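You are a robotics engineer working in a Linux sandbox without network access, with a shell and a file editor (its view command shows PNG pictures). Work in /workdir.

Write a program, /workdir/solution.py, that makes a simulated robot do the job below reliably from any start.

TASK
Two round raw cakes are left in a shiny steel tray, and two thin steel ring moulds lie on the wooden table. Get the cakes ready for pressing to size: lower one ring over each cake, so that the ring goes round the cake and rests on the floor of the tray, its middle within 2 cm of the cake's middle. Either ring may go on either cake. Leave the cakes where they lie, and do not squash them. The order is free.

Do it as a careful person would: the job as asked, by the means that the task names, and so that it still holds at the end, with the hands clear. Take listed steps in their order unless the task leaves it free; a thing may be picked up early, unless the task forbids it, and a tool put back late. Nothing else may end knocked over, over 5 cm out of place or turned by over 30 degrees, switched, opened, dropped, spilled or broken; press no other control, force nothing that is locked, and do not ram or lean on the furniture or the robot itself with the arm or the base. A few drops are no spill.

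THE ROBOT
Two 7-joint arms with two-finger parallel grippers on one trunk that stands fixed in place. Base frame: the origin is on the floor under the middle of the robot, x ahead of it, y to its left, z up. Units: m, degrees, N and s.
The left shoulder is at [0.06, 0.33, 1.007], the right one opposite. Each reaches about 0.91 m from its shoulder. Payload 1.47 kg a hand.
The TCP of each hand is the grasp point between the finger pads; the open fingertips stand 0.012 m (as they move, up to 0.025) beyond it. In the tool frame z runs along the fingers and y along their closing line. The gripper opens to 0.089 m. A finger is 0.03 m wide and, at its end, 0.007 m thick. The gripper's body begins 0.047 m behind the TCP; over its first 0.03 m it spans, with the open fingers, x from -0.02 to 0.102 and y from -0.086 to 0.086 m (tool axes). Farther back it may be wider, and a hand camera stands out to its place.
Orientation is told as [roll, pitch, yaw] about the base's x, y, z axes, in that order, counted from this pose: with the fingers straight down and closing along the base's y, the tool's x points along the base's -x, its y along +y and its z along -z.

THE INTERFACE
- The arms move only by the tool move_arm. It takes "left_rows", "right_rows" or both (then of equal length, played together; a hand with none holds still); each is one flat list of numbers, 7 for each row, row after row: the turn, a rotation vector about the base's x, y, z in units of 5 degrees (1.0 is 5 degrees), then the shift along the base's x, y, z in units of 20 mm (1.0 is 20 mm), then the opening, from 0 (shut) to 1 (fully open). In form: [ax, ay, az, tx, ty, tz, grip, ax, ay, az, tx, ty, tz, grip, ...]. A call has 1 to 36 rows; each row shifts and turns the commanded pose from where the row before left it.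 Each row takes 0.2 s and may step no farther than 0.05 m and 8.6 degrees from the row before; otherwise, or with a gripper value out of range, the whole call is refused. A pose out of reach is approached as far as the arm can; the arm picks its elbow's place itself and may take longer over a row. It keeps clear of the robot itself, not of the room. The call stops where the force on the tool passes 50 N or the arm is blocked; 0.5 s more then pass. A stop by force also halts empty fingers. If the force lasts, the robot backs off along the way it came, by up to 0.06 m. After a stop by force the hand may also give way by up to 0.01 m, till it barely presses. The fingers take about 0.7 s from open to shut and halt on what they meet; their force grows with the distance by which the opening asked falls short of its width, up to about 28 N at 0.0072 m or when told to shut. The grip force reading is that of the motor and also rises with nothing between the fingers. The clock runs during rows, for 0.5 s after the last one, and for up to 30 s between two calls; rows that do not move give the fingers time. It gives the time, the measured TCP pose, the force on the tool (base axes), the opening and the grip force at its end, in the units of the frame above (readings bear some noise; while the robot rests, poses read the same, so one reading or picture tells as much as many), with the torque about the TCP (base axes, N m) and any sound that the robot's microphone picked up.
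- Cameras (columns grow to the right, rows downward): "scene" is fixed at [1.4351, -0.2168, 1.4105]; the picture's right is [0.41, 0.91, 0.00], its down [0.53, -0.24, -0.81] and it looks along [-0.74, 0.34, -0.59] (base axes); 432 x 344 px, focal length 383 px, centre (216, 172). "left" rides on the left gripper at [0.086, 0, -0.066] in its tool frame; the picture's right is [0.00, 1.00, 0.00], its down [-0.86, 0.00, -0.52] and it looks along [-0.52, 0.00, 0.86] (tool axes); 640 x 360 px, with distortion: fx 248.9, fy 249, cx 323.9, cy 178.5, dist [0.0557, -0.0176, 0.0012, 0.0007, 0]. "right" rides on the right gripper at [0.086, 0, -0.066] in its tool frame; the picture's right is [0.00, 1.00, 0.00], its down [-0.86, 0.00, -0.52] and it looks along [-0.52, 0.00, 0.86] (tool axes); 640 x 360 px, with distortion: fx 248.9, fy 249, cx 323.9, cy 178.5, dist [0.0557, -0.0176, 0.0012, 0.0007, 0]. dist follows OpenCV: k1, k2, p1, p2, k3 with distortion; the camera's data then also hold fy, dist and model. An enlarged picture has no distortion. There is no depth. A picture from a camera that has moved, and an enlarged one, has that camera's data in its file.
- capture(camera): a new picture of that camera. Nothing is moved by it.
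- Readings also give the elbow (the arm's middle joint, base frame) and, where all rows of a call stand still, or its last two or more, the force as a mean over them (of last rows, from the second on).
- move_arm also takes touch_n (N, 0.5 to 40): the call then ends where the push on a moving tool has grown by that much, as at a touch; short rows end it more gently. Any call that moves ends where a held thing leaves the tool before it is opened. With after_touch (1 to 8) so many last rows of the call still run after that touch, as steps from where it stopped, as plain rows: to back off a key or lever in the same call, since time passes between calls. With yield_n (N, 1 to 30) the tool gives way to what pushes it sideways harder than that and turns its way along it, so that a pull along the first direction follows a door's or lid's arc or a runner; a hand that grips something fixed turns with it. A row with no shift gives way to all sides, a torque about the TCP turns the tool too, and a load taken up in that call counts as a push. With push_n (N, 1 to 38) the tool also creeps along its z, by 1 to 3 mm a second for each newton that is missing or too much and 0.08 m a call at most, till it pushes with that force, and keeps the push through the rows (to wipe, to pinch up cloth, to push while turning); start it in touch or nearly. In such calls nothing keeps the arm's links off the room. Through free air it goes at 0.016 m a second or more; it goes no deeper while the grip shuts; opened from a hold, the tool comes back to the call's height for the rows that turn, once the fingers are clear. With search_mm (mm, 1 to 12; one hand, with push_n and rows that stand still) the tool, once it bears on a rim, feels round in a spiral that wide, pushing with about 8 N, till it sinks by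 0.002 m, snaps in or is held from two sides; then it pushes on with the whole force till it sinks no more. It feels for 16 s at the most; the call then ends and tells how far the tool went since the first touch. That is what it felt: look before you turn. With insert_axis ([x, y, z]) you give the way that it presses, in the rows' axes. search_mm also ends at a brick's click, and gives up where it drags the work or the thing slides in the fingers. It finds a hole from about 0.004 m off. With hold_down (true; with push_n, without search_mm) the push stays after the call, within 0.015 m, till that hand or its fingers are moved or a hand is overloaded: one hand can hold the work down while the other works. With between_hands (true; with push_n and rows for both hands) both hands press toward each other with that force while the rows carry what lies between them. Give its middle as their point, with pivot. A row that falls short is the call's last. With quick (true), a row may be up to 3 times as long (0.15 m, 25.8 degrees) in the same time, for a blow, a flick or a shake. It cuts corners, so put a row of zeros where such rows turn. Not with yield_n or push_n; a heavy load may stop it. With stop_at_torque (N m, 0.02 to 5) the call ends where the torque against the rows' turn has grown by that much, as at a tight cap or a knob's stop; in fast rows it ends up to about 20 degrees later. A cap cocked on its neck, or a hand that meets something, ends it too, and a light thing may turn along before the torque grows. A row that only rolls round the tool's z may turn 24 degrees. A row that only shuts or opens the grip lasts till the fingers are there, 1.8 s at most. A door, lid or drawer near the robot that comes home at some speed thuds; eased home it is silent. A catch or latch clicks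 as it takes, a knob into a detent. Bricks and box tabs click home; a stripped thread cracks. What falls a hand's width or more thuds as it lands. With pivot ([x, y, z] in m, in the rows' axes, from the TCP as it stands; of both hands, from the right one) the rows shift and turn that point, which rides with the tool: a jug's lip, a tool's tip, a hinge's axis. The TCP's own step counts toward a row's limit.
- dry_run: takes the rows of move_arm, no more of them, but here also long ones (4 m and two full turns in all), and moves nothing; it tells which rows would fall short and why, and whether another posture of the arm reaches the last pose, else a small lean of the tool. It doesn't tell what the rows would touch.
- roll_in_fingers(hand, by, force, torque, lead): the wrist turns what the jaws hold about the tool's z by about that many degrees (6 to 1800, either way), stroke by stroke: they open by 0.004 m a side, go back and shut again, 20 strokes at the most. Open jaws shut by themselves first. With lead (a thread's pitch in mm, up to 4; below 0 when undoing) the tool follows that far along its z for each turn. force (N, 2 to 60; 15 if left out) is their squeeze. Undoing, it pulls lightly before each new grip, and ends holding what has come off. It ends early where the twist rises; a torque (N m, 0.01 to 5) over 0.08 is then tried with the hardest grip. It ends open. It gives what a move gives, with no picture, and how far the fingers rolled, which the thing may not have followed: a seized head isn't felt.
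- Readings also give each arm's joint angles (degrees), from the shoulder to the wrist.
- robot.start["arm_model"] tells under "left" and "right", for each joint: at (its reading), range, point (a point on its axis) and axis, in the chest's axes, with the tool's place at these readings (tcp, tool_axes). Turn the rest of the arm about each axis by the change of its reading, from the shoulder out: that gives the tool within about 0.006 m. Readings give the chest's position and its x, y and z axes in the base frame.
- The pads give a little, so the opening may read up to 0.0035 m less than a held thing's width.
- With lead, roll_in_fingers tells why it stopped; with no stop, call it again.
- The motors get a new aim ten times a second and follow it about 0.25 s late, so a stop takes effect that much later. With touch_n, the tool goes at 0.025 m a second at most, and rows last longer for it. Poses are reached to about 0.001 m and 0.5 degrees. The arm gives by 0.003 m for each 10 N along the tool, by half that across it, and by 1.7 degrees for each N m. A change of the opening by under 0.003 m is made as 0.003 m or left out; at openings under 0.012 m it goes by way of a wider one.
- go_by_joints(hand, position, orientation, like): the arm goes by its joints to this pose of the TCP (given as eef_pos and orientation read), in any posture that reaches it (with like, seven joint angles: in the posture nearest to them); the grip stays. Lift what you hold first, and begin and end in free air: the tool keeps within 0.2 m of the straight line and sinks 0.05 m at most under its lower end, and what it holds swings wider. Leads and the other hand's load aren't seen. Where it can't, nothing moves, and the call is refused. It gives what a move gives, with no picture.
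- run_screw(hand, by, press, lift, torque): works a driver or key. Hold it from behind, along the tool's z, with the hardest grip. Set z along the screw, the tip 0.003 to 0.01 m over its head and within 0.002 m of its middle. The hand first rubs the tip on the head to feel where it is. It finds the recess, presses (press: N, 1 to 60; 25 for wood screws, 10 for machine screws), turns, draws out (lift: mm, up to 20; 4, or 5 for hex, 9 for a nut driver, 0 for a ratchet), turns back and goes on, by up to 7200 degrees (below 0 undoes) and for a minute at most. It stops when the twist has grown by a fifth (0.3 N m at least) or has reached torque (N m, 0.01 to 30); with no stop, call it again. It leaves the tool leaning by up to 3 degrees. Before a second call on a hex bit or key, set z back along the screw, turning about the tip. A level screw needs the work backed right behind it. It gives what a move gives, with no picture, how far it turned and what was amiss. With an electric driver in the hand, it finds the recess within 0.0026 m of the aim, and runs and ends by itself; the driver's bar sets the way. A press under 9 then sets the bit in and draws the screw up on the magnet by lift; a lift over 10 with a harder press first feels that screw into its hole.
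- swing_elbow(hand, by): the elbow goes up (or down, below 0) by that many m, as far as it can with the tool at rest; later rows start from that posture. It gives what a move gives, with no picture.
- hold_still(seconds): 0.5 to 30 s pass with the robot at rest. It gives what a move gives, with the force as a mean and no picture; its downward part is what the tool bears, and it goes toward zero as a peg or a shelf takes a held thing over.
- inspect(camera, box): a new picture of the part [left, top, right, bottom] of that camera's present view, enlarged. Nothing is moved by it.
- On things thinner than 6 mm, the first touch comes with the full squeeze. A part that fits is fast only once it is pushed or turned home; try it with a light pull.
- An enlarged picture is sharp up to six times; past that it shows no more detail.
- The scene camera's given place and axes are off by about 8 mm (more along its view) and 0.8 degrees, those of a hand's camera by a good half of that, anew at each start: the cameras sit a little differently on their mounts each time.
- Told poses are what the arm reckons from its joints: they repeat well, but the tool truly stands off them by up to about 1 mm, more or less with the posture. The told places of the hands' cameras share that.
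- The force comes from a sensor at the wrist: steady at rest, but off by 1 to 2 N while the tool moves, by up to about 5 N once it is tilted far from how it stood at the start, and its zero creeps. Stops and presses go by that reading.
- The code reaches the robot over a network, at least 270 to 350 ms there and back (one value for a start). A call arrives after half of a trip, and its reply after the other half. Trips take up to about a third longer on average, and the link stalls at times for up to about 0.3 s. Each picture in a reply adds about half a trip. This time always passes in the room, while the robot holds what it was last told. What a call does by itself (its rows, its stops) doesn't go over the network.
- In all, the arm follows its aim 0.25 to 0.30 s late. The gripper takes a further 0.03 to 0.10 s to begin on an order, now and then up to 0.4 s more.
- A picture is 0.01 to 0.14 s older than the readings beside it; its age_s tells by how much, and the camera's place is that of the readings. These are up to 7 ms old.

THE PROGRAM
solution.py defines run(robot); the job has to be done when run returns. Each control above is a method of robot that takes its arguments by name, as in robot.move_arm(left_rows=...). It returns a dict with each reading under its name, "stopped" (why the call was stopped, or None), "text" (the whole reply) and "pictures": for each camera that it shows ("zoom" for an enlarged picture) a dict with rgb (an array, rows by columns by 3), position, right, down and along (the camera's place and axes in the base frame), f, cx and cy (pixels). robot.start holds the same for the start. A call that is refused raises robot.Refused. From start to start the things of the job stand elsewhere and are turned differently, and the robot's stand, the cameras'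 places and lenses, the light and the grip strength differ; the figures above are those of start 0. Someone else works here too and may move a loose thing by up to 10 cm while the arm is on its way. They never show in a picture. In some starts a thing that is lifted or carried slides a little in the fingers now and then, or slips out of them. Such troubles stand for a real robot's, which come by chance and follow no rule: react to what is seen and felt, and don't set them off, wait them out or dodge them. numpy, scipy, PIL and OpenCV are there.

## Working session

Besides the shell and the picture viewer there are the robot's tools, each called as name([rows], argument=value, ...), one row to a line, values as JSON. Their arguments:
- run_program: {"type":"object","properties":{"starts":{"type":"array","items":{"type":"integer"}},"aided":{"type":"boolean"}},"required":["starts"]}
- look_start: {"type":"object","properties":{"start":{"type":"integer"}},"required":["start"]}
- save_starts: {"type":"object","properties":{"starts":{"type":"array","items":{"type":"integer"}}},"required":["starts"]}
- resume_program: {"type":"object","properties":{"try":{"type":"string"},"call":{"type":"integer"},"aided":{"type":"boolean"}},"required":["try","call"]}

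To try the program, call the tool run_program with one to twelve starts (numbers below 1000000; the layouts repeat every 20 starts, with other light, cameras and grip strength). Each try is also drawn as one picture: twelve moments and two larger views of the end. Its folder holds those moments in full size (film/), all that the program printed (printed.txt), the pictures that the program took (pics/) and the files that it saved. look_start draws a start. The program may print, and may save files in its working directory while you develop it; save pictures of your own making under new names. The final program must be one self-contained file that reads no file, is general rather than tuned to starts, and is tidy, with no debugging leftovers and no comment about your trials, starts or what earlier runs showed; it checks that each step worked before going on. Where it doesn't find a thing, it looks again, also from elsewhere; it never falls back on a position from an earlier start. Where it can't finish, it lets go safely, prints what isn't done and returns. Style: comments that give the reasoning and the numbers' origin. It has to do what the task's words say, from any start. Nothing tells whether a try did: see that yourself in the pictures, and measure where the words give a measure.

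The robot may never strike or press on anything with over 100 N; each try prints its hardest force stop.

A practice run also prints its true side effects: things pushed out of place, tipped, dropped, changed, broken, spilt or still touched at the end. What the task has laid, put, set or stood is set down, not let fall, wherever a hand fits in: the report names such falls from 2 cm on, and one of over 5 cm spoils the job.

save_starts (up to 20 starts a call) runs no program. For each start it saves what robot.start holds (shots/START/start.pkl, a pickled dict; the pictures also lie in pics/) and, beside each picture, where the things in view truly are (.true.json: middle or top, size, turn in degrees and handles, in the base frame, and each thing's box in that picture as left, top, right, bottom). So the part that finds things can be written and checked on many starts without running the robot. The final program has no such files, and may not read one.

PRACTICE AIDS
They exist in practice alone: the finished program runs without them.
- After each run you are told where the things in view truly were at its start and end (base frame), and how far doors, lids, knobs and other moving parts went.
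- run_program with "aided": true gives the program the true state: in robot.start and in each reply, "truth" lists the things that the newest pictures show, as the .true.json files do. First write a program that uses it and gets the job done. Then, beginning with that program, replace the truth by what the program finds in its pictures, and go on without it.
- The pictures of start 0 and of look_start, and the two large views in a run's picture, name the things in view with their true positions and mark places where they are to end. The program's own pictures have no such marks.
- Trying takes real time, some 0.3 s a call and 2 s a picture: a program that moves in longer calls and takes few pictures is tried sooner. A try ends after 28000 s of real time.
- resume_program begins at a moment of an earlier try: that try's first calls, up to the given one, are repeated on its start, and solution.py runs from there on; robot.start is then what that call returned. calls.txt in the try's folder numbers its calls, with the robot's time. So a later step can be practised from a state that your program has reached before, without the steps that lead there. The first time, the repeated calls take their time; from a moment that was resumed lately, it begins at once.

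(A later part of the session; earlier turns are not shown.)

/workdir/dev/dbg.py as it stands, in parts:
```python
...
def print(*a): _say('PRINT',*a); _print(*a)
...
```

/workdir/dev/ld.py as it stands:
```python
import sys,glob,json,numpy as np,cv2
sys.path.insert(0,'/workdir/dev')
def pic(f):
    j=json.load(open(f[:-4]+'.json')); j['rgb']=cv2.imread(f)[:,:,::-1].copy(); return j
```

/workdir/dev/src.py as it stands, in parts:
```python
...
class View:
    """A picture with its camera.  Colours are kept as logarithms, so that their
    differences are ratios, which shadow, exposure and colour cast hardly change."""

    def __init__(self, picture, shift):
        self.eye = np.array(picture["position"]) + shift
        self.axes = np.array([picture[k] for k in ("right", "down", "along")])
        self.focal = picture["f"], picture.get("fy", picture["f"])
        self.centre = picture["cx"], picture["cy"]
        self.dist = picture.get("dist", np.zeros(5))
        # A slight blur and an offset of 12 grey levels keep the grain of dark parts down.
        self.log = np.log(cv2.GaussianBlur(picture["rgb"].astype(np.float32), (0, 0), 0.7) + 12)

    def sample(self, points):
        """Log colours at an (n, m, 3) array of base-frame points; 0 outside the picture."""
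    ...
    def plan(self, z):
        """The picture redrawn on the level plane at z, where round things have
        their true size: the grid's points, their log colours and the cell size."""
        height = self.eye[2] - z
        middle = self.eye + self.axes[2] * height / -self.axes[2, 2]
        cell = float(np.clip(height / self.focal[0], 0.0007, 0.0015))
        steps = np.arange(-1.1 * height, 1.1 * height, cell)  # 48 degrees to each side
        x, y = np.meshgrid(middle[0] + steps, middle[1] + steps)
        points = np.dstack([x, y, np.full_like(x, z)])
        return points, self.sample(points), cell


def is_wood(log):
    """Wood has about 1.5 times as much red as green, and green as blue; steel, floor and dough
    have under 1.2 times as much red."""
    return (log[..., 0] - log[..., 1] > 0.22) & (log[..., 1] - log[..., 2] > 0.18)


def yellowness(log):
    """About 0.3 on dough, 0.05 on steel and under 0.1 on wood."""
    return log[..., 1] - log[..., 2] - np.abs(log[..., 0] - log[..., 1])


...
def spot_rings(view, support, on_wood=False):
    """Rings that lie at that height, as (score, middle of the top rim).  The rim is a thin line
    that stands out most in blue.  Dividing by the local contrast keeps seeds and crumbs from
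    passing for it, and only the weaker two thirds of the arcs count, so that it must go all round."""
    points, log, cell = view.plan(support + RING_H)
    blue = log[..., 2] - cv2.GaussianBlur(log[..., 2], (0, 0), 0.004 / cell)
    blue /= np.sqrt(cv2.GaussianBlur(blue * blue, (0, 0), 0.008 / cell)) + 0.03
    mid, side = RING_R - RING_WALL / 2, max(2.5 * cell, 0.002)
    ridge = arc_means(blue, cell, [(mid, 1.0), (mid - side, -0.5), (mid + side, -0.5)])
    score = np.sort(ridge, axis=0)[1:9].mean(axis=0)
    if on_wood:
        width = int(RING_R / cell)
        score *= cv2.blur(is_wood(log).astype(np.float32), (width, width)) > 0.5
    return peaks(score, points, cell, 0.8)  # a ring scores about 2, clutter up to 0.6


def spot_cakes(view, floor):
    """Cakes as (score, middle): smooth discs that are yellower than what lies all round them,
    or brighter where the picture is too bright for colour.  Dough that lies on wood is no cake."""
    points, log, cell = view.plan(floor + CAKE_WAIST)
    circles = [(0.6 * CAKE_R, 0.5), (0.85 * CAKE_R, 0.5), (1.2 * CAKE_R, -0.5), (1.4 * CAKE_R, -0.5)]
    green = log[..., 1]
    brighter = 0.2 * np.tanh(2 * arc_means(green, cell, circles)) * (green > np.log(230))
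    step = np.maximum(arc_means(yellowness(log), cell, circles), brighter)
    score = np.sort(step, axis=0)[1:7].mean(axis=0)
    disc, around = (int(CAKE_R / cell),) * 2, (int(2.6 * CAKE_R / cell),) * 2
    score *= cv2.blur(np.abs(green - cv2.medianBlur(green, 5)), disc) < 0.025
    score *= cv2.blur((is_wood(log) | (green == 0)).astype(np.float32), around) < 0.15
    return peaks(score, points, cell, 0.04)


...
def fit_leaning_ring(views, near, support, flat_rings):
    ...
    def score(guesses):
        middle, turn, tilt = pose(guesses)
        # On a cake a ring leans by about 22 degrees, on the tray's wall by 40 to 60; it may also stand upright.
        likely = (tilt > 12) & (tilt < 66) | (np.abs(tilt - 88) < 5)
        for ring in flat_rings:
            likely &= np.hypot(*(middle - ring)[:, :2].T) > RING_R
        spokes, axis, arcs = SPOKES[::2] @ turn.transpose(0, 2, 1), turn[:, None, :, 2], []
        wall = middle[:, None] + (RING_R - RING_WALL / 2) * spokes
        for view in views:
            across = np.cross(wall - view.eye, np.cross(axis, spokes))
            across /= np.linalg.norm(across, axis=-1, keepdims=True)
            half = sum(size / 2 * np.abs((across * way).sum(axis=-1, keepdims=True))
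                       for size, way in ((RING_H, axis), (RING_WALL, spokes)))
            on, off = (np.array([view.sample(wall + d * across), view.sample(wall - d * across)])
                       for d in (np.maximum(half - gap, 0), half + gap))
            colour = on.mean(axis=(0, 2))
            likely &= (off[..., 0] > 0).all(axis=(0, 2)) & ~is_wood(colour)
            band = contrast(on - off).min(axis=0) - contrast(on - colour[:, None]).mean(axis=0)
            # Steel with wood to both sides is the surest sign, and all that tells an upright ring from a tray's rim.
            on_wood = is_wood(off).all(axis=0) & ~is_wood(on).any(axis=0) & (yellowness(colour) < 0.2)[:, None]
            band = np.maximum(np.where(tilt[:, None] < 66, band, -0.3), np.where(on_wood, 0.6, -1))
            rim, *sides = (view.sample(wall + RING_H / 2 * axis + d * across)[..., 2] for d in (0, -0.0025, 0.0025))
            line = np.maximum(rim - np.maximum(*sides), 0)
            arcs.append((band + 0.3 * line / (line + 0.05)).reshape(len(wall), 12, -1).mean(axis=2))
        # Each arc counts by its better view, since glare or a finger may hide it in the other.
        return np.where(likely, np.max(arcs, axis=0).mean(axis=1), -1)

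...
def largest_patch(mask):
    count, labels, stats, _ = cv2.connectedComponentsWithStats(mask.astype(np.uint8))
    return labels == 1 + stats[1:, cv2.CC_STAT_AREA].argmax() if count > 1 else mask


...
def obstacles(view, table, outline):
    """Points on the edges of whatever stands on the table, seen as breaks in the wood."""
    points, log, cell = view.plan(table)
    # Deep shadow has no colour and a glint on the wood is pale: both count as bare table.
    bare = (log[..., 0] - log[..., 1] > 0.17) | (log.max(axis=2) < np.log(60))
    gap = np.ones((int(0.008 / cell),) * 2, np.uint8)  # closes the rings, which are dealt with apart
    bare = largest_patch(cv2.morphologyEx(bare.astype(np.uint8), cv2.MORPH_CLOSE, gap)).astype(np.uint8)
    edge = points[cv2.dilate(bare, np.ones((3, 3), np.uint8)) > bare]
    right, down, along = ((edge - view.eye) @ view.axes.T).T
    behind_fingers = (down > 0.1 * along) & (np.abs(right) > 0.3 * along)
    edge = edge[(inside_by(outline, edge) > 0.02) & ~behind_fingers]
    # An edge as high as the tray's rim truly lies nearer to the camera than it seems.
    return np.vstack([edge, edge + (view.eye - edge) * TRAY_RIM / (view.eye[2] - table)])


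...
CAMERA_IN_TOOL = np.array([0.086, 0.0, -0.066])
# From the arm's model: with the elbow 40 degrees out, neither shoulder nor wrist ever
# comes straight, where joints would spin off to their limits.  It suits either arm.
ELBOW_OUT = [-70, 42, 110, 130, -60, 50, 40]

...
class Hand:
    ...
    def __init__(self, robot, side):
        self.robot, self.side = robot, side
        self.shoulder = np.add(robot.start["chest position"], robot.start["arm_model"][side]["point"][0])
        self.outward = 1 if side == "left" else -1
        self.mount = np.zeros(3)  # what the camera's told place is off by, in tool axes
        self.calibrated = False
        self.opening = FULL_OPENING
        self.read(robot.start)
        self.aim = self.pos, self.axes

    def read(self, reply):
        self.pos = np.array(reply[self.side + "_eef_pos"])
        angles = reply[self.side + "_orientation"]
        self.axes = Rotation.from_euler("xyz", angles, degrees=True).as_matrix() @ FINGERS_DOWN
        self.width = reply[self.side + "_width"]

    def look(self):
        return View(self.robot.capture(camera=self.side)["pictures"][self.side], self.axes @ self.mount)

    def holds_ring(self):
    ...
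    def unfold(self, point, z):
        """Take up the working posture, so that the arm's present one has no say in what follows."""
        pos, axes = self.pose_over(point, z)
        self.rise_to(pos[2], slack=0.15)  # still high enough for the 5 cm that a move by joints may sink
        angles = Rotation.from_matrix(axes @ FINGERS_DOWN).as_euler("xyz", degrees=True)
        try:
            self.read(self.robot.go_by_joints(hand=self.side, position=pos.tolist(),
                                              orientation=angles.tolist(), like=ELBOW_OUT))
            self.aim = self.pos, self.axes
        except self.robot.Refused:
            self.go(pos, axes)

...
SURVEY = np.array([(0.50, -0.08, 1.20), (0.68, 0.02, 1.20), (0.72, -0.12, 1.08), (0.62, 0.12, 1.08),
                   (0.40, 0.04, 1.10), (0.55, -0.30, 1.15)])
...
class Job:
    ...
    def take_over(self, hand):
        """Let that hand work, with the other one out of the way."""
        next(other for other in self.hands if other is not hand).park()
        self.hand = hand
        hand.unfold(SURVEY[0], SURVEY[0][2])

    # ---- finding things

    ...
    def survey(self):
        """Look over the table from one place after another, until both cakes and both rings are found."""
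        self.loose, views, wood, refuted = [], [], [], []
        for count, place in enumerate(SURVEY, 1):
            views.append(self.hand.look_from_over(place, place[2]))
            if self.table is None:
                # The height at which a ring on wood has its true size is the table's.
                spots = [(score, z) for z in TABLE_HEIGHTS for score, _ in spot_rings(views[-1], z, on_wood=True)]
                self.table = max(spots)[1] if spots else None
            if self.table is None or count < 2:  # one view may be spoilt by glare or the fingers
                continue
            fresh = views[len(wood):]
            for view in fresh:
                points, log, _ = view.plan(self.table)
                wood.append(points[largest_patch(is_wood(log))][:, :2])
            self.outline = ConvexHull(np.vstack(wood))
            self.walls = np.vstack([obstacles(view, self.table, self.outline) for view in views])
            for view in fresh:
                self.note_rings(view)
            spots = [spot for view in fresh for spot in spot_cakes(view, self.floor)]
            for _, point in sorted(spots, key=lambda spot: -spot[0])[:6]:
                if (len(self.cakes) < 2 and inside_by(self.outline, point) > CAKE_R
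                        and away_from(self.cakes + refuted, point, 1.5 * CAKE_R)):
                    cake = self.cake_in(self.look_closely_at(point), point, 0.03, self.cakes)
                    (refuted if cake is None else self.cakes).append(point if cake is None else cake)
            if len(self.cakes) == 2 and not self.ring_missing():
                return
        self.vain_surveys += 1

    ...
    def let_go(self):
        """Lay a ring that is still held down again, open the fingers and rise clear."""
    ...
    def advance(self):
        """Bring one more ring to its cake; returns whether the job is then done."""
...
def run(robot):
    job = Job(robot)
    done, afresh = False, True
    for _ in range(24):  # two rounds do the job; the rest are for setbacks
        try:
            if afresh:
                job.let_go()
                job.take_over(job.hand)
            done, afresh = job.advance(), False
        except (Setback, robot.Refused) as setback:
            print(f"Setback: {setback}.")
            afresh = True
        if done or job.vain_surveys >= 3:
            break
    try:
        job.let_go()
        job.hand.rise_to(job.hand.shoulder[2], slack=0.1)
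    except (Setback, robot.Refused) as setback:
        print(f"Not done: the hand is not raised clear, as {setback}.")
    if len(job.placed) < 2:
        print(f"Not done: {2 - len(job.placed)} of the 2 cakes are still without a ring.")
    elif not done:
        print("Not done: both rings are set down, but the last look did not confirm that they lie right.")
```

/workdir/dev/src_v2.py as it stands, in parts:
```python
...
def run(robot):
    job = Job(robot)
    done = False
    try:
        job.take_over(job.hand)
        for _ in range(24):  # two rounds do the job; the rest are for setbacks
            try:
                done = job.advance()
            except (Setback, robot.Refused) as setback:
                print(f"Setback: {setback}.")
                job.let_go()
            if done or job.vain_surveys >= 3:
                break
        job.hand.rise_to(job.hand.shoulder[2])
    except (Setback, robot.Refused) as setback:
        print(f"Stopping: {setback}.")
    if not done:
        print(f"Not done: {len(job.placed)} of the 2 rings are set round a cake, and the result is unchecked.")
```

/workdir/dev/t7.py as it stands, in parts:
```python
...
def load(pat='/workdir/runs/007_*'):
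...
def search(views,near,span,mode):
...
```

```bash
cd /workdir && cp dev/src.py dev/src_v4.py && python - <<'E'
s=open('dev/src.py').read()
def rep(a,b):
    global s
    assert s.count(a)==1,(a,s.count(a)); s=s.replace(a,b)
rep('''    """A picture with its camera.  Colours are kept as logarithms, so that their
    differences are ratios, which shadow, exposure and colour cast hardly change."""

    def __init__(self, picture, shift):
''','''    """A picture with its camera.  Colours are kept as logarithms, so that their differences
    are ratios, which shadow and exposure hardly change and a colour cast only shifts."""

    def __init__(self, picture, shift, cast):
''')
rep('''        self.dist = picture.get("dist", np.zeros(5))
''','''        self.dist = picture.get("dist", np.zeros(5))
        self.cast = cast
''')
rep('''        return points, self.sample(points), cell


def is_wood(log):
    """Wood has about 1.5 times as much red as green, and green as blue; steel, floor and dough
    have under 1.2 times as much red."""
    return (log[..., 0] - log[..., 1] > 0.22) & (log[..., 1] - log[..., 2] > 0.18)
''','''        return points, self.sample(points), cell

    def warmth(self, log):
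        """Red over green and green over blue, with the cast taken out."""
        return np.moveaxis(-np.diff(log - self.cast), -1, 0)

    def is_wood(self, log):
        """Both are about 0.28 on wood; the first is near 0 on steel, floor and dough, the second on pink things."""
        red, green = self.warmth(log)
        return (red > 0.15) & (green > 0.07)
''')
rep("cv2.blur(is_wood(log).astype","cv2.blur(view.is_wood(log).astype")
rep("cv2.blur((is_wood(log) |","cv2.blur((view.is_wood(log) |")
rep("& ~is_wood(colour)","& ~view.is_wood(colour)")
rep('''            on_wood = is_wood(off).all(axis=0) & ~is_wood(on).any(axis=0) & (yellowness(colour) < 0.2)[:, None]
''','''            on_wood = view.is_wood(off).all(axis=0) & ~view.is_wood(on).any(axis=0)
            on_wood &= (yellowness(colour) < 0.2)[:, None]
''')
rep("bare = (log[..., 0] - log[..., 1] > 0.17) |","bare = (view.warmth(log)[0] > 0.10) |")
rep("largest_patch(is_wood(log))","largest_patch(view.is_wood(log))")
rep('''        self.calibrated = False
        self.opening''','''        self.cast = np.zeros(3)   # the log colour that grey has in its pictures, less its green
        self.calibrated = False
        self.opening''')
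rep('''        return View(self.robot.capture(camera=self.side)["pictures"][self.side], self.axes @ self.mount)
''','''        return View(self.robot.capture(camera=self.side)["pictures"][self.side], self.axes @ self.mount, self.cast)

    def measure_cast(self):
        """From high over the table a picture is mostly floor and steel, so its median hue is that of grey."""
        log = self.look().log
        self.cast = np.median(log - log[..., 1:2], axis=(0, 1))
''')
rep('''        hand.unfold(SURVEY[0], SURVEY[0][2])
''','''        hand.unfold(SURVEY[0], SURVEY[0][2])
        hand.measure_cast()
''')
open('dev/src.py','w').write(s)
E
grep -n "is_wood" dev/src.py | cut -c1-110; awk 'length>120' dev/src.py
cat > dev/castcheck.py <<'E'
import sys; sys.path.insert(0,'dev')
from ld import *; import src as S, src_v4 as O
from multiprocessing import Pool
def one(d):
    fs=sorted(glob.glob(d+'/pics/*_right.png')); out=[]
    P=pic(fs[1]); l=S.View(P,np.zeros(3),np.zeros(3)).log; cast=np.median(l-l[...,1:2],axis=(0,1))
    n=S.View(P,np.zeros(3),cast); o=O.View(P,np.zeros(3))
    a,b=n.is_wood(n.log),O.is_wood(o.log)
    return int(d.split('start')[1]),a.mean(),b.mean(),len(S.spot_rings(n,0.76,True)),len(O.spot_rings(o,0.76,True))
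with Pool(4) as p: R=np.array(p.map(one,sorted(glob.glob('runs/02[2-5]_*'))))
print('new share',R[:,1].min(),R[:,1].max(),'old',np.sort(R[:,2])[:3],R[:,2].max()); print('differences',R[(np.abs(R[:,1]-R[:,2])>0.01)|(R[:,3]!=R[:,4])].round(3).tolist())
E
python dev/castcheck.py; cp dev/src.py solution.py
```

```text
103:    def is_wood(self, log):
148:        score *= cv2.blur(view.is_wood(log).astype(np.float32), (width, width)) > 0.5
163:    score *= cv2.blur((view.is_wood(log) | (green == 0)).astype(np.float32), around) < 0.15
273:            likely &= (off[..., 0] > 0).all(axis=(0, 2)) & ~view.is_wood(colour)
276:            on_wood = view.is_wood(off).all(axis=0) & ~view.is_wood(on).any(axis=0)
579:                wood.append(points[largest_patch(view.is_wood(log))][:, :2])
new share 0.16404079861111112 0.19026475694444445 old [0.01214844 0.15701389 0.16045573] 0.19393229166666667
differences [[219874.0, 0.187, 0.177, 2.0, 2.0], [4455.0, 0.187, 0.012, 2.0, 0.0]]
```

run_program(starts=[4455,2023,2002,2047,2112,2089,2091,2059,2024,2061,2076,2034])

```text
start 4455: the program ran to its end; ended at 150 s after 71 calls; force stops 0; side effects: none; picture: runs/032_start4455/film.png
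truly, at the start (base frame, m): ring mould middle [0.379, 0.023, 0.767], turned -135.0 degrees; tray bottom top [0.805, 0.182, 0.763], turned -44.0 degrees; ring mould middle [0.521, -0.109, 0.767], turned -97.0 degrees; raw cake middle [0.636, 0.124, 0.777]; raw cake middle [0.736, 0.024, 0.775]; dough lump middle [0.737, -0.23, 0.771]; dough strip middle [0.848, -0.38, 0.769]
truly, at the end (base frame, m): ring mould middle [0.637, 0.125, 0.77], turned -153.0 degrees; tray bottom top [0.805, 0.182, 0.763], turned -44.0 degrees; ring mould middle [0.736, 0.027, 0.77], turned -94.0 degrees; raw cake middle [0.636, 0.124, 0.777]; raw cake middle [0.736, 0.024, 0.775]; steel tray middle [0.805, 0.182, 0.783], turned -44.0 degrees; dough lump middle [0.737, -0.23, 0.771]
Both rings lie round their cakes, 2 and 1 mm off the middle.

start 2023: the program ran to its end; ended at 150 s after 71 calls; force stops 0; side effects: none; picture: runs/032_start2023/film.png
truly, at the start (base frame, m): ring mould middle [0.401, -0.012, 0.767], turned -145.0 degrees; tray bottom top [0.805, 0.111, 0.763], turned -44.0 degrees; ring mould middle [0.473, -0.116, 0.767], turned -156.0 degrees; raw cake middle [0.636, 0.053, 0.777]; raw cake middle [0.736, -0.047, 0.775]
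truly, at the end (base frame, m): ring mould middle [0.637, 0.053, 0.77], turned -150.0 degrees; tray bottom top [0.805, 0.111, 0.763], turned -44.0 degrees; ring mould middle [0.737, -0.045, 0.77], turned -161.0 degrees; raw cake middle [0.636, 0.053, 0.777]; raw cake middle [0.736, -0.047, 0.775]; steel tray middle [0.805, 0.111, 0.783], turned -44.0 degrees; dough lump middle [0.737, -0.301, 0.771]
Both rings lie round their cakes, 1 and 1 mm off the middle.

start 2002: the program ran to its end; ended at 148 s after 71 calls; force stops 0; side effects: none; picture: runs/032_start2002/film.png
truly, at the start (base frame, m): ring mould middle [0.525, -0.102, 0.767], turned 162.0 degrees; tray bottom top [0.841, 0.147, 0.763], turned -44.0 degrees; ring mould middle [0.64, -0.157, 0.767], turned -60.0 degrees; raw cake middle [0.671, 0.088, 0.777]; raw cake middle [0.771, -0.011, 0.775]
truly, at the end (base frame, m): ring mould middle [0.669, 0.089, 0.77], turned 169.0 degrees; tray bottom top [0.841, 0.147, 0.763], turned -44.0 degrees; ring mould middle [0.772, -0.009, 0.77], turned -80.0 degrees; raw cake middle [0.671, 0.088, 0.777]; raw cake middle [0.771, -0.011, 0.775]; steel tray middle [0.841, 0.147, 0.783], turned -44.0 degrees; dough lump middle [0.772, -0.265, 0.771]
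Both rings lie round their cakes, 3 and 1 mm off the middle.

start 2047: the program ran to its end; ended at 192 s after 99 calls; force stops 0; side effects: none; picture: runs/032_start2047/film.png
truly, at the start (base frame, m): ring mould middle [0.348, 0.016, 0.767], turned 109.0 degrees; tray bottom top [0.77, 0.147, 0.763], turned -44.0 degrees; ring mould middle [0.52, -0.116, 0.767], turned 60.0 degrees; raw cake middle [0.601, 0.088, 0.777]; raw cake middle [0.7, -0.011, 0.775]; dough lump middle [0.702, -0.265, 0.771]; steel tray middle [0.77, 0.147, 0.783], turned -44.0 degrees
truly, at the end (base frame, m): ring mould middle [0.601, 0.089, 0.77], turned 96.0 degrees; tray bottom top [0.77, 0.147, 0.763], turned -44.0 degrees; ring mould middle [0.702, -0.009, 0.77], turned 50.0 degrees; raw cake middle [0.601, 0.088, 0.777]; raw cake middle [0.7, -0.011, 0.775]; steel tray middle [0.77, 0.147, 0.783], turned -44.0 degrees; dough lump middle [0.702, -0.265, 0.771]
Setback: the right arm falls short of [0.546 0.049 0.843].
Both rings lie round their cakes, 1 and 1 mm off the middle.

start 2112: the program ran to its end; ended at 175 s after 93 calls; force stops 0; side effects: none; picture: runs/032_start2112/film.png
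truly, at the start (base frame, m): ring mould middle [0.471, -0.032, 0.767], turned -27.0 degrees; tray bottom top [0.841, 0.147, 0.763], turned -44.0 degrees; ring mould middle [0.572, -0.163, 0.767], turned -145.0 degrees; raw cake middle [0.671, 0.088, 0.777]; raw cake middle [0.771, -0.011, 0.775]; dough lump middle [0.772, -0.265, 0.771]
truly, at the end (base frame, m): ring mould middle [0.672, 0.086, 0.77], turned 24.0 degrees; tray bottom top [0.841, 0.147, 0.763], turned -44.0 degrees; ring mould middle [0.773, -0.009, 0.77], turned -139.0 degrees; raw cake middle [0.671, 0.088, 0.777]; raw cake middle [0.771, -0.011, 0.775]; steel tray middle [0.841, 0.147, 0.783], turned -44.0 degrees; dough lump middle [0.772, -0.265, 0.771]
Setback: the ring slipped out of the fingers.
Both rings lie round their cakes, 2 and 2 mm off the middle.

start 2089: the program ran to its end; ended at 154 s after 73 calls; force stops 0; side effects: none; picture: runs/032_start2089/film.png
truly, at the start (base frame, m): ring mould middle [0.489, -0.053, 0.767], turned 134.0 degrees; tray bottom top [0.841, 0.147, 0.763], turned -44.0 degrees; ring mould middle [0.605, -0.125, 0.767], turned 40.0 degrees; raw cake middle [0.671, 0.088, 0.777]; raw cake middle [0.771, -0.011, 0.775]; dough lump middle [0.772, -0.265, 0.771]
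truly, at the end (base frame, m): ring mould middle [0.671, 0.089, 0.77], turned 132.0 degrees; tray bottom top [0.841, 0.147, 0.763], turned -44.0 degrees; ring mould middle [0.773, -0.009, 0.77], turned 28.0 degrees; raw cake middle [0.671, 0.088, 0.777]; raw cake middle [0.771, -0.011, 0.775]; steel tray middle [0.841, 0.147, 0.783], turned -44.0 degrees; dough lump middle [0.772, -0.265, 0.771]
Both rings lie round their cakes, 2 and 1 mm off the middle.

start 2091: the program ran to its end; ended at 158 s after 82 calls; force stops 0; side effects: none; picture: runs/032_start2091/film.png
truly, at the start (base frame, m): ring mould middle [0.395, -0.065, 0.767], turned -18.0 degrees; tray bottom top [0.805, 0.111, 0.763], turned -44.0 degrees; ring mould middle [0.546, -0.161, 0.767], turned 170.0 degrees; raw cake middle [0.636, 0.053, 0.777]; raw cake middle [0.736, -0.047, 0.775]; dough lump middle [0.737, -0.301, 0.771]; dough strip middle [0.848, -0.451, 0.769]; steel tray middle [0.805, 0.111, 0.783], turned -44.0 degrees
truly, at the end (base frame, m): ring mould middle [0.636, 0.054, 0.77], turned -11.0 degrees; tray bottom top [0.805, 0.111, 0.763], turned -44.0 degrees; ring mould middle [0.736, -0.045, 0.77], turned -170.0 degrees; raw cake middle [0.636, 0.053, 0.777]; raw cake middle [0.736, -0.047, 0.775]; steel tray middle [0.805, 0.111, 0.783], turned -44.0 degrees; dough lump middle [0.737, -0.301, 0.771]
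Setback: the ring is no longer where it lay.
Both rings lie round their cakes, 0 and 1 mm off the middle.

start 2059: the program ran to its end; ended at 166 s after 84 calls; force stops 0; side effects: none; picture: runs/032_start2059/film.png
truly, at the start (base frame, m): ring mould middle [0.42, -0.018, 0.767], turned 59.0 degrees; tray bottom top [0.805, 0.111, 0.763], turned -44.0 degrees; ring mould middle [0.52, -0.124, 0.767], turned 168.0 degrees; raw cake middle [0.636, 0.053, 0.777]; raw cake middle [0.736, -0.047, 0.775]
truly, at the end (base frame, m): ring mould middle [0.635, 0.053, 0.77], turned 52.0 degrees; tray bottom top [0.805, 0.111, 0.763], turned -44.0 degrees; ring mould middle [0.737, -0.045, 0.77], turned 158.0 degrees; raw cake middle [0.636, 0.053, 0.777]; raw cake middle [0.736, -0.047, 0.775]; steel tray middle [0.805, 0.111, 0.783], turned -44.0 degrees; dough lump middle [0.737, -0.301, 0.771]
Setback: the ring is no longer where it lay.
Both rings lie round their cakes, 1 and 1 mm off the middle.

start 2024: the program ran to its end; ended at 149 s after 71 calls; force stops 0; side effects: none; picture: runs/032_start2024/film.png
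truly, at the start (base frame, m): ring mould middle [0.491, -0.087, 0.767], turned -110.0 degrees; tray bottom top [0.841, 0.147, 0.763], turned -44.0 degrees; ring mould middle [0.607, -0.199, 0.767], turned 44.0 degrees; raw cake middle [0.671, 0.088, 0.777]; raw cake middle [0.771, -0.011, 0.775]
truly, at the end (base frame, m): ring mould middle [0.673, 0.088, 0.77], turned -98.0 degrees; tray bottom top [0.841, 0.147, 0.763], turned -44.0 degrees; ring mould middle [0.773, -0.009, 0.77], turned 58.0 degrees; raw cake middle [0.671, 0.088, 0.777]; raw cake middle [0.771, -0.011, 0.775]; steel tray middle [0.841, 0.147, 0.783], turned -44.0 degrees; dough lump middle [0.772, -0.265, 0.771]
Both rings lie round their cakes, 1 and 1 mm off the middle.

start 2061: the program ran to its end; ended at 149 s after 73 calls; force stops 0; side effects: none; picture: runs/032_start2061/film.png
truly, at the start (base frame, m): ring mould middle [0.466, -0.033, 0.767], turned 107.0 degrees; tray bottom top [0.876, 0.111, 0.763], turned -44.0 degrees; ring mould middle [0.597, -0.179, 0.767], turned -98.0 degrees; raw cake middle [0.707, 0.053, 0.777]; raw cake middle [0.806, -0.047, 0.775]; dough lump middle [0.808, -0.301, 0.771]
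truly, at the end (base frame, m): ring mould middle [0.707, 0.053, 0.77], turned 101.0 degrees; tray bottom top [0.876, 0.111, 0.763], turned -44.0 degrees; ring mould middle [0.808, -0.044, 0.77], turned -84.0 degrees; raw cake middle [0.707, 0.053, 0.777]; raw cake middle [0.806, -0.047, 0.775]; steel tray middle [0.876, 0.111, 0.783], turned -44.0 degrees; dough lump middle [0.808, -0.301, 0.771]
Both rings lie round their cakes, 1 and 2 mm off the middle.

start 2076: the program ran to its end; ended at 198 s after 104 calls; force stops 0; side effects: none; picture: runs/032_start2076/film.png
truly, at the start (base frame, m): ring mould middle [0.457, -0.048, 0.767], turned -65.0 degrees; tray bottom top [0.841, 0.147, 0.763], turned -44.0 degrees; ring mould middle [0.628, -0.178, 0.767], turned -115.0 degrees; raw cake middle [0.671, 0.088, 0.777]; raw cake middle [0.771, -0.011, 0.775]; steel tray middle [0.841, 0.147, 0.783], turned -44.0 degrees; baking pan middle [0.611, 0.565, 0.711], turned -43.0 degrees
truly, at the end (base frame, m): ring mould middle [0.67, 0.089, 0.77], turned -66.0 degrees; tray bottom top [0.841, 0.147, 0.763], turned -44.0 degrees; ring mould middle [0.772, -0.01, 0.77], turned -100.0 degrees; raw cake middle [0.671, 0.088, 0.777]; raw cake middle [0.771, -0.011, 0.775]; steel tray middle [0.841, 0.147, 0.783], turned -44.0 degrees; dough lump middle [0.772, -0.265, 0.771]
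Setback: the ring is no longer where it lay.
Setback: the ring has shifted in the fingers.
Both rings lie round their cakes, 1 and 2 mm off the middle.

start 2034: the program ran to its end; ended at 148 s after 73 calls; force stops 0; side effects: none; picture: runs/032_start2034/film.png
truly, at the start (base frame, m): ring mould middle [0.467, 0.059, 0.767], turned 72.0 degrees; tray bottom top [0.841, 0.217, 0.763], turned -44.0 degrees; ring mould middle [0.571, -0.103, 0.767], turned 153.0 degrees; raw cake middle [0.671, 0.159, 0.777]; raw cake middle [0.771, 0.059, 0.775]; dough lump middle [0.772, -0.195, 0.771]
truly, at the end (base frame, m): ring mould middle [0.671, 0.159, 0.77], turned 59.0 degrees; tray bottom top [0.841, 0.217, 0.763], turned -44.0 degrees; ring mould middle [0.773, 0.061, 0.77], turned 157.0 degrees; raw cake middle [0.671, 0.159, 0.777]; raw cake middle [0.771, 0.059, 0.775]; steel tray middle [0.841, 0.217, 0.783], turned -44.0 degrees; dough lump middle [0.772, -0.195, 0.771]
Both rings lie round their cakes, 1 and 1 mm off the middle.
```

```bash
cd /workdir && sed -n 24,50p runs/032_start2047/calls.txt | cut -c1-260; grep -c "" runs/032_start2047/calls.txt
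```

```text
24 51.9 s capture
25 55.7 s move_arm
26 56.0 s capture
27 61.1 s move_arm
28 61.4 s capture
29 65.9 s move_arm
30 66.2 s capture
31 67.5 s move_arm
32 69.5 s move_arm
33 70.9 s move_arm
34 72.3 s move_arm
35 72.6 s capture
36 76.4 s move_arm
37 76.7 s capture
38 79.6 s move_arm
39 79.9 s capture
40 87.8 s move_arm
41 88.1 s capture
42 90.4 s move_arm
43 92.0 s move_arm
44 93.3 s move_arm
45 93.5 s capture
46 97.2 s move_arm
47 97.4 s capture
48 99.6 s move_arm
49 99.9 s capture
50 103.5 s move_arm
99
```

View /workdir/runs/032_start2047/film.png

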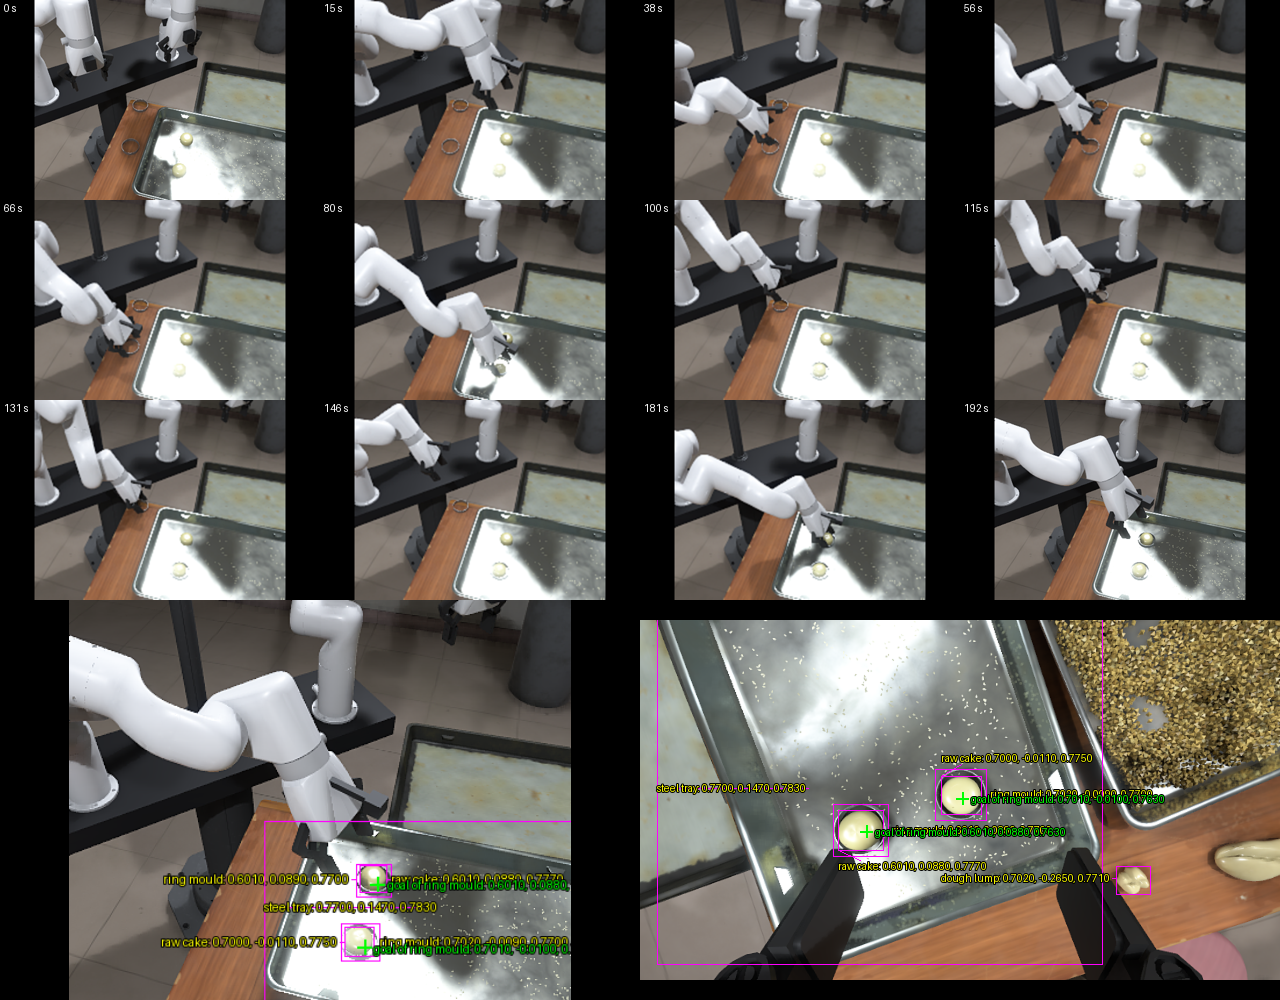

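```bash
cd /workdir && cp dev/src.py dev/src_v5.py && cat dev/src.py dev/dbg.py > solution.py
```

```text
(no output)
```

run_program(starts=[2047], aided=true)

```text
start 2047: the program ran to its end; ended at 159 s after 84 calls; force stops 0; side effects: none; picture: runs/033_start2047/film.png
truly, at the start (base frame, m): ring mould middle [0.348, 0.016, 0.767], turned 109.0 degrees; tray bottom top [0.77, 0.147, 0.763], turned -44.0 degrees; ring mould middle [0.52, -0.116, 0.767], turned 60.0 degrees; raw cake middle [0.601, 0.088, 0.777]; raw cake middle [0.7, -0.011, 0.775]; dough lump middle [0.702, -0.265, 0.771]; steel tray middle [0.77, 0.147, 0.783], turned -44.0 degrees
truly, at the end (base frame, m): ring mould middle [0.601, 0.089, 0.77], turned 96.0 degrees; tray bottom top [0.77, 0.147, 0.763], turned -44.0 degrees; ring mould middle [0.702, -0.008, 0.77], turned 53.0 degrees; raw cake middle [0.601, 0.088, 0.777]; raw cake middle [0.7, -0.011, 0.775]; steel tray middle [0.77, 0.147, 0.783], turned -44.0 degrees; dough lump middle [0.702, -0.265, 0.771]
Setback: the ring is no longer where it lay.
Both rings lie round their cakes, 2 and 1 mm off the middle.
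```

```bash
cd /workdir && cp dev/src.py solution.py; d=$(ls -d runs/*_start2047 | tail -1); grep "^t \|PRINT" $d/log.txt | sed -E 's/F \[[^]]*\] w [0-9.]+//' | awk '{print}' | sed -n '3,3p;17,44p' | cut -c1-170; python - <<'E'
import pickle
s=pickle.load(open('/workdir/shots/2047/start.pkl','rb')); print(s['arm_model']['right']['range'])
E
```

```text
t 8.3 unfold<take_over [0.466, -0.1001, 1.0994] [-0.1, 31.2, -150.4]  q [-81  47 130 128 -53  61  37] 
t 59.5 send<rise_to [0.5194, -0.1156, 0.8609] [0.0, 31.1, -142.8]  q [-51  20  66 140 -55   6  26] 
t 60.5 send<go [0.3899, 0.4202, 1.1164] [-0.1, -0.1, 0.1]  q [  45  -38  -40  116  -23   95 -170] 
t 63.8 send<rise_to [0.5193, -0.1162, 1.0991] [0.0, 31.1, -142.8]  q [-86  37 122 122 -38  51  14] 
t 65.3 unfold<take_over [0.4654, -0.0996, 1.0993] [0.3, 30.9, -150.2]  q [-81  47 130 128 -52  62  37] 
t 68.5 send<go [0.2998, -0.0426, 0.9597] [-0.2, 31.0, -130.0]  q [-81  56 131 159 -63  46  44] 
t 71.8 send<go [0.3481, 0.0169, 0.8605] [-0.2, 31.0, -130.0]  q [-52  19  92 148 -80  12  62] 
t 75.6 send<feel_toward [0.3472, 0.0162, 0.8074] [-0.2, 31.0, -130.0]  q [ -30   27   70  144 -107   16   84] 
t 80.4 send<feel_toward [0.3467, 0.0143, 0.7787] [-0.1, 31.0, -129.9]  q [ -27   34   66  143 -116   21   89] stopped in row 17 (right hand): the force on the tool change
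t 82.1 send<go [0.3481, 0.0143, 0.7852] [-0.2, 31.0, -129.5]  q [ -28   33   67  143 -114   20   87] 
t 84.0 send<set_opening [0.3484, 0.0144, 0.7853] [-0.1, 31.0, -129.5]  q [ -28   33   67  143 -114   20   87] 
t 85.5 send<go [0.3475, 0.0144, 0.8056] [-0.1, 31.0, -129.4]  q [ -30   27   70  144 -108   16   84] 
t 86.7 send<rise_to [0.3473, 0.0143, 0.8433] [-0.2, 31.0, -129.4]  q [-41  14  79 147 -87   5  69] 
t 91.1 send<go [0.5461, 0.0502, 0.8437] [0.2, 30.9, -141.9]  q [-17  42  57 114 -79  27  54] 
t 94.3 send<go [0.6016, 0.0895, 0.8224] [0.0, 31.2, -142.1]  q [ -7  54  53  98 -78  31  48] 
t 96.7 send<go [0.6006, 0.0875, 0.8224] [0.1, 31.2, -142.1]  q [ -8  53  53  98 -79  31  48] 
t 105.1 send<feel_toward [0.6003, 0.088, 0.7891] [0.1, 31.2, -142.0]  q [ -5  56  50  97 -83  28  52] stopped in row 31 (right hand): the force on the tool changed by as 
t 107.8 send<set_opening [0.6002, 0.0881, 0.7891] [0.1, 31.2, -142.0]  q [ -5  56  50  97 -83  28  52] 
t 109.4 send<rise_to [0.6, 0.087, 0.8603] [0.1, 31.2, -142.0]  q [ -9  49  56  99 -72  33  44] 
t 110.7 send<go [0.5687, 0.0633, 0.8801] [-0.3, 30.9, -142.8]  q [-17  43  61 108 -71  32  47] 
t 114.1 send<go [0.3924, -0.1068, 0.959] [-0.1, 31.0, -146.0]  q [-94  49 128 155 -63  41  44] 
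t 116.5 send<go [0.4585, -0.0609, 0.8611] [0.0, 30.9, -145.9]  q [-52  16  77 143 -73   9  57] 
t 120.4 send<feel_toward [0.4588, -0.0623, 0.8079] [-0.1, 31.0, -146.0]  q [ -36   26   60  138 -102   14   80] 
t 125.1 send<feel_toward [0.4589, -0.0633, 0.7786] [0.0, 30.9, -146.0]  q [ -33   33   58  136 -112   18   87] stopped in row 17 (right hand): the force on the tool chang
t 126.8 send<go [0.4577, -0.0636, 0.7849] [0.0, 31.0, -146.0]  q [ -34   32   58  137 -111   17   86] 
t 128.8 send<set_opening [0.4578, -0.0633, 0.7861] [0.0, 31.0, -146.0]  q [ -34   32   58  137 -110   17   86] 
t 130.2 send<go [0.4581, -0.0635, 0.8052] [0.0, 30.9, -146.0]  q [ -35   27   60  138 -103   14   82] 
t 131.4 send<rise_to [0.4577, -0.0629, 0.8442] [-0.1, 30.9, -146.0]  q [-42  16  66 142 -82   7  65] 
t 135.6 send<go [0.64, -0.038, 0.844] [0.0, 31.0, -153.3]  q [-22  45  54 107 -75  28  50] 
[[-175.0, 175.0], [-116.0, 118.0], [-175.0, 175.0], [-3.0, 181.0], [-175.0, 175.0], [-95.0, 178.0], [-175.0, 175.0]]
```

```bash
cd /workdir && sed -n 54,68p runs/032_start2047/calls.txt | tr '\n' ';'; cat > solution.py <<'E'
def run(robot):
    s = robot.start
    print({k: s[k] for k in ("t", "right_eef_pos", "right_orientation", "right_joint angles", "right_elbow", "stopped")})
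    print(s.get("text", "")[-300:])
E
```

```text
54 109.9 s move_arm;55 111.9 s move_arm;56 113.3 s move_arm;57 114.5 s move_arm;58 114.8 s capture;59 118.3 s move_arm;60 119.3 s move_arm;61 120.4 s move_arm;62 121.4 s move_arm;63 123.2 s move_arm;64 124.3 s move_arm;65 130.5 s move_arm;66 132.0 s move_arm;67 133.8 s move_arm;68 134.8 s move_arm;
```

resume_program(try="032_start2047", call=59)

```text
start 2047: the program ran to its end; ended at 118 s after 0 calls; force stops 0; side effects: ring is still touched; picture: runs/034_start2047/film.png
truly, at the start (base frame, m): ring mould middle [0.348, 0.016, 0.767], turned 109.0 degrees; tray bottom top [0.77, 0.147, 0.763], turned -44.0 degrees; ring mould middle [0.52, -0.116, 0.767], turned 60.0 degrees; raw cake middle [0.601, 0.088, 0.777]; raw cake middle [0.7, -0.011, 0.775]; dough lump middle [0.702, -0.265, 0.771]; steel tray middle [0.77, 0.147, 0.783], turned -44.0 degrees
truly, at the end (base frame, m): ring mould middle [0.396, 0.023, 0.823], turned 106.0 degrees; tray bottom top [0.77, 0.147, 0.764], turned -44.0 degrees; ring mould middle [0.702, -0.009, 0.77], turned 50.0 degrees; raw cake middle [0.601, 0.088, 0.777]; raw cake middle [0.7, -0.011, 0.775]; steel tray middle [0.77, 0.147, 0.783], turned -44.0 degrees; dough lump middle [0.702, -0.265, 0.771]
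{'t': 118.3, 'right_eef_pos': [0.3953, 0.0224, 0.8405], 'right_orientation': [0.5, 31.6, -132.4], 'right_joint angles': [-137.1, -6.5, 176.7, 148.3, -32.8, -7.4, 26.0], 'right_elbow': [0.125, -0.274, 1.2921], 'stopped': None}
reach, approached as far as the arm can: row 2 (row 2: joint 3 at its end (1 is at the shoulder); short by 0.008 m and 0.0 degrees)
right joints allow a turn about the tool's z of: [180.0, -230.0]
chest position: [-0.0001, -0.0, 1.0068]
chest axes: [[1.0, 0.0, 0.0], [0.0, 1.0, 0.0], [0.0, 0.0, 1.0]]
```

resume_program(try="032_start2047", call=57)

```text
start 2047: the program ran to its end; ended at 115 s after 0 calls; force stops 0; side effects: ring is still touched; picture: runs/035_start2047/film.png
truly, at the start (base frame, m): ring mould middle [0.348, 0.016, 0.767], turned 109.0 degrees; tray bottom top [0.77, 0.147, 0.763], turned -44.0 degrees; ring mould middle [0.52, -0.116, 0.767], turned 60.0 degrees; raw cake middle [0.601, 0.088, 0.777]; raw cake middle [0.7, -0.011, 0.775]; dough lump middle [0.702, -0.265, 0.771]; steel tray middle [0.77, 0.147, 0.783], turned -44.0 degrees
truly, at the end (base frame, m): ring mould middle [0.348, 0.016, 0.825], turned 109.0 degrees; tray bottom top [0.77, 0.147, 0.764], turned -44.0 degrees; ring mould middle [0.702, -0.009, 0.77], turned 50.0 degrees; raw cake middle [0.601, 0.088, 0.777]; raw cake middle [0.7, -0.011, 0.775]; steel tray middle [0.77, 0.147, 0.783], turned -44.0 degrees
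{'t': 114.5, 'right_eef_pos': [0.3471, 0.0149, 0.8425], 'right_orientation': [-0.2, 31.2, -129.5], 'right_joint angles': [-102.0, -0.2, 146.4, 156.4, -24.5, -8.3, 19.1], 'right_elbow': [0.098, -0.292, 1.3001], 'stopped': None}

right_gripper_force: 27.5
right_joint angles: [-102.0, -0.2, 146.4, 156.4, -24.5, -8.3, 19.1]
right_elbow: [0.098, -0.292, 1.3001]
right joints allow a turn about the tool's z of: [230.0, -240.0]
chest position: [-0.0001, -0.0, 1.0068]
chest axes: [[1.0, 0.0, 0.0], [0.0, 1.0, 0.0], [0.0, 0.0, 1.0]]
```

```bash
cd /workdir && cp dev/src.py solution.py && md5sum solution.py
```

```text
877f3e8f3ad2f8d25cf785e278f90475  solution.py
```

```bash
cd /workdir && python - <<'E'
import glob,re,numpy as np
A={0:[],1:[]}
for f in glob.glob('runs/019_*/log.txt')+glob.glob('runs/021_*/log.txt')+glob.glob('runs/033_*/log.txt'):
    rnd=0; cur={}
    for l in open(f):
        if 'unfold<' in l: rnd=0
        if 'check_placed' in l or ('set_opening' in l and ' w 0.08' in l): rnd=1
        m=re.search(r'\[([^\]]*)\] \[[^\]]*\] F.* q \[([^\]]*)\]',l)
        if m and float(m.group(1).split(',')[1])<0.3:
            q=[int(x) for x in m.group(2).split()]; cur.setdefault(rnd,[]).append(q)
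    for k,v in cur.items(): v=np.array(v); A[k].append((v[:,1].min(),v[:,2].max()))
for k in A: a=np.array(A[k]); print('round after unfold' if k==0 else 'later round','min joint 2',np.sort(a[:,0]).tolist(),'max joint 3',a[:,1].max())
E
python - <<'E'
s=open('/workdir/dev/src.py').read()
def rep(a,b):
    global s
    assert s.count(a)==1,(a,s.count(a)); s=s.replace(a,b)
rep('''    done, afresh = False, True
    for _ in range(24):  # two rounds do the job; the rest are for setbacks
        try:
            if afresh:
                job.let_go()
                job.take_over(job.hand)
            done, afresh = job.advance(), False
        except (Setback, robot.Refused) as setback:
            print(f"Setback: {setback}.")
            afresh = True
''','''    done = False
    for _ in range(24):  # two rounds do the job; the rest are for setbacks
        try:
            job.let_go()
            job.take_over(job.hand)
            done = job.advance()
        except (Setback, robot.Refused) as setback:
            print(f"Setback: {setback}.")
''')
rep('''# From the arm's model: with the elbow 40 degrees out, neither shoulder nor wrist ever
# comes straight, where joints would spin off to their limits.  It suits either arm.
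''','''# From the arm's model: an elbow 40 degrees out keeps the shoulder from coming straight,
# where its joints would spin off to their limits.  It suits either arm.
''')
rep('''        """Take up the working posture, so that the arm's present one has no say in what follows."""
''','''        """Take up the working posture anew, since the elbow creeps upward from move to move."""
''')
open('/workdir/dev/src.py','w').write(s)
E
cp dev/src.py solution.py; tail -24 solution.py
```

```text
round after unfold min joint 2 [-60, -43, -40, -39, -39, -39, -36, -36, -33, -32, -31, -30, -30, -29, -29, -23, -23, -23, -10] max joint 3 162
later round min joint 2 [-74, 4, 6, 7, 9, 10, 12, 12, 15, 16, 16, 20, 21, 22, 25, 28, 30, 35, 40] max joint 3 160
        return len(gaps) == 2


def run(robot):
    job = Job(robot)
    done = False
    for _ in range(24):  # two rounds do the job; the rest are for setbacks
        try:
            job.let_go()
            job.take_over(job.hand)
            done = job.advance()
        except (Setback, robot.Refused) as setback:
            print(f"Setback: {setback}.")
        if done or job.vain_surveys >= 3:
            break
    try:
        job.let_go()
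        job.hand.rise_to(job.hand.shoulder[2], slack=0.1)
    except (Setback, robot.Refused) as setback:
        print(f"Not done: the hand is not raised clear, as {setback}.")
    if len(job.placed) < 2:
        print(f"Not done: {2 - len(job.placed)} of the 2 cakes are still without a ring.")
    elif not done:
        print("Not done: both rings are set down, but the last look did not confirm that they lie right.")
```

```bash
cd /workdir && cat > dev/drift.py <<'E'
import glob,re,sys,numpy as np
A={0:[],1:[]}
for f in sys.argv[1:]:
    rnd=None; cur={}
    for l in open(f+'/log.txt'):
        if 'unfold<' in l: rnd=0
        if rnd is None: continue
        if 'set_opening' in l and ' w 0.08' in l: rnd=1
        m=re.search(r'\[([^\]]*)\] \[[^\]]*\] F.* q \[([^\]]*)\]',l)
        if m and float(m.group(1).split(',')[1])<0.3:
            q=[int(x) for x in m.group(2).split()]; cur.setdefault(rnd,[]).append(q)
    for k,v in cur.items(): v=np.array(v); A[k].append((v[:,1].min(),v[:,2].max()))
for k in A: a=np.array(A[k]); print('round after unfold' if k==0 else 'later round','min joint 2',np.sort(a[:,0]).tolist(),'max joint 3',a[:,1].max())
E
python dev/drift.py runs/019_* runs/021_* runs/033_*
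```

```text
round after unfold min joint 2 [-60, -12, 0, 10, 11, 11, 12, 20, 21, 21, 22, 22, 22, 23, 23, 24, 24, 29, 30] max joint 3 162
later round min joint 2 [-74, 4, 6, 7, 9, 10, 12, 12, 15, 16, 16, 20, 21, 22, 25, 28, 30, 35, 40] max joint 3 160
```

```bash
cd /workdir && python - <<'E'
import glob,re
for f in sorted(glob.glob('runs/019_*')+glob.glob('runs/021_*')+glob.glob('runs/033_*')):
    on=False; prev=[]; shown=0
    for l in open(f+'/log.txt'):
        if 'unfold<' in l: on=True
        m=re.search(r'^t (\S+) (\S+) \[([^\]]*)\] \[([^\]]*)\] F.* q \[([^\]]*)\]',l)
        if on and m and float(m.group(3).split(',')[1])<0.3:
            q=[int(x) for x in m.group(5).split()]; s='%s %s [%s] [%s] %s'%(m.group(1),m.group(2),m.group(3),m.group(4),q)
            if q[1]<3 and shown<2: print(f[5:],s,'  <- prev',prev[-1].split('] [')[-1] if shown==0 else ''); shown+=1
            prev.append(s)
E
```

```text
019_start40 32.3 send<go [0.4956, -0.0213, 0.8601] [0.0, 31.1, 179.5] [-81, -20, 119, 134, -14, 13, 58]   <- prev -82, 38, 118, 146, -63, 36, 45]
019_start40 36.2 send<go [0.498, -0.0173, 0.8653] [-0.1, 31.2, -150.8] [-121, -10, 157, 139, -4, 1, 11]   <- prev 
019_start43 47.2 send<go [0.4586, -0.0916, 0.8561] [22.9, 28.8, -140.9] [-74, 0, 107, 144, -77, 20, 70]   <- prev -79, 3, 106, 144, -65, 19, 89]
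021_start57 46.0 send<go [0.4042, -0.0026, 0.8673] [0.1, 31.0, -166.3] [-41, -6, 85, 145, -46, 13, 75]   <- prev -55, 40, 79, 144, -60, 10, 34]
021_start57 50.1 send<go [0.3834, 0.0195, 0.862] [23.1, 28.9, -124.6] [-44, -12, 92, 144, -59, 10, 58]   <- prev 
```

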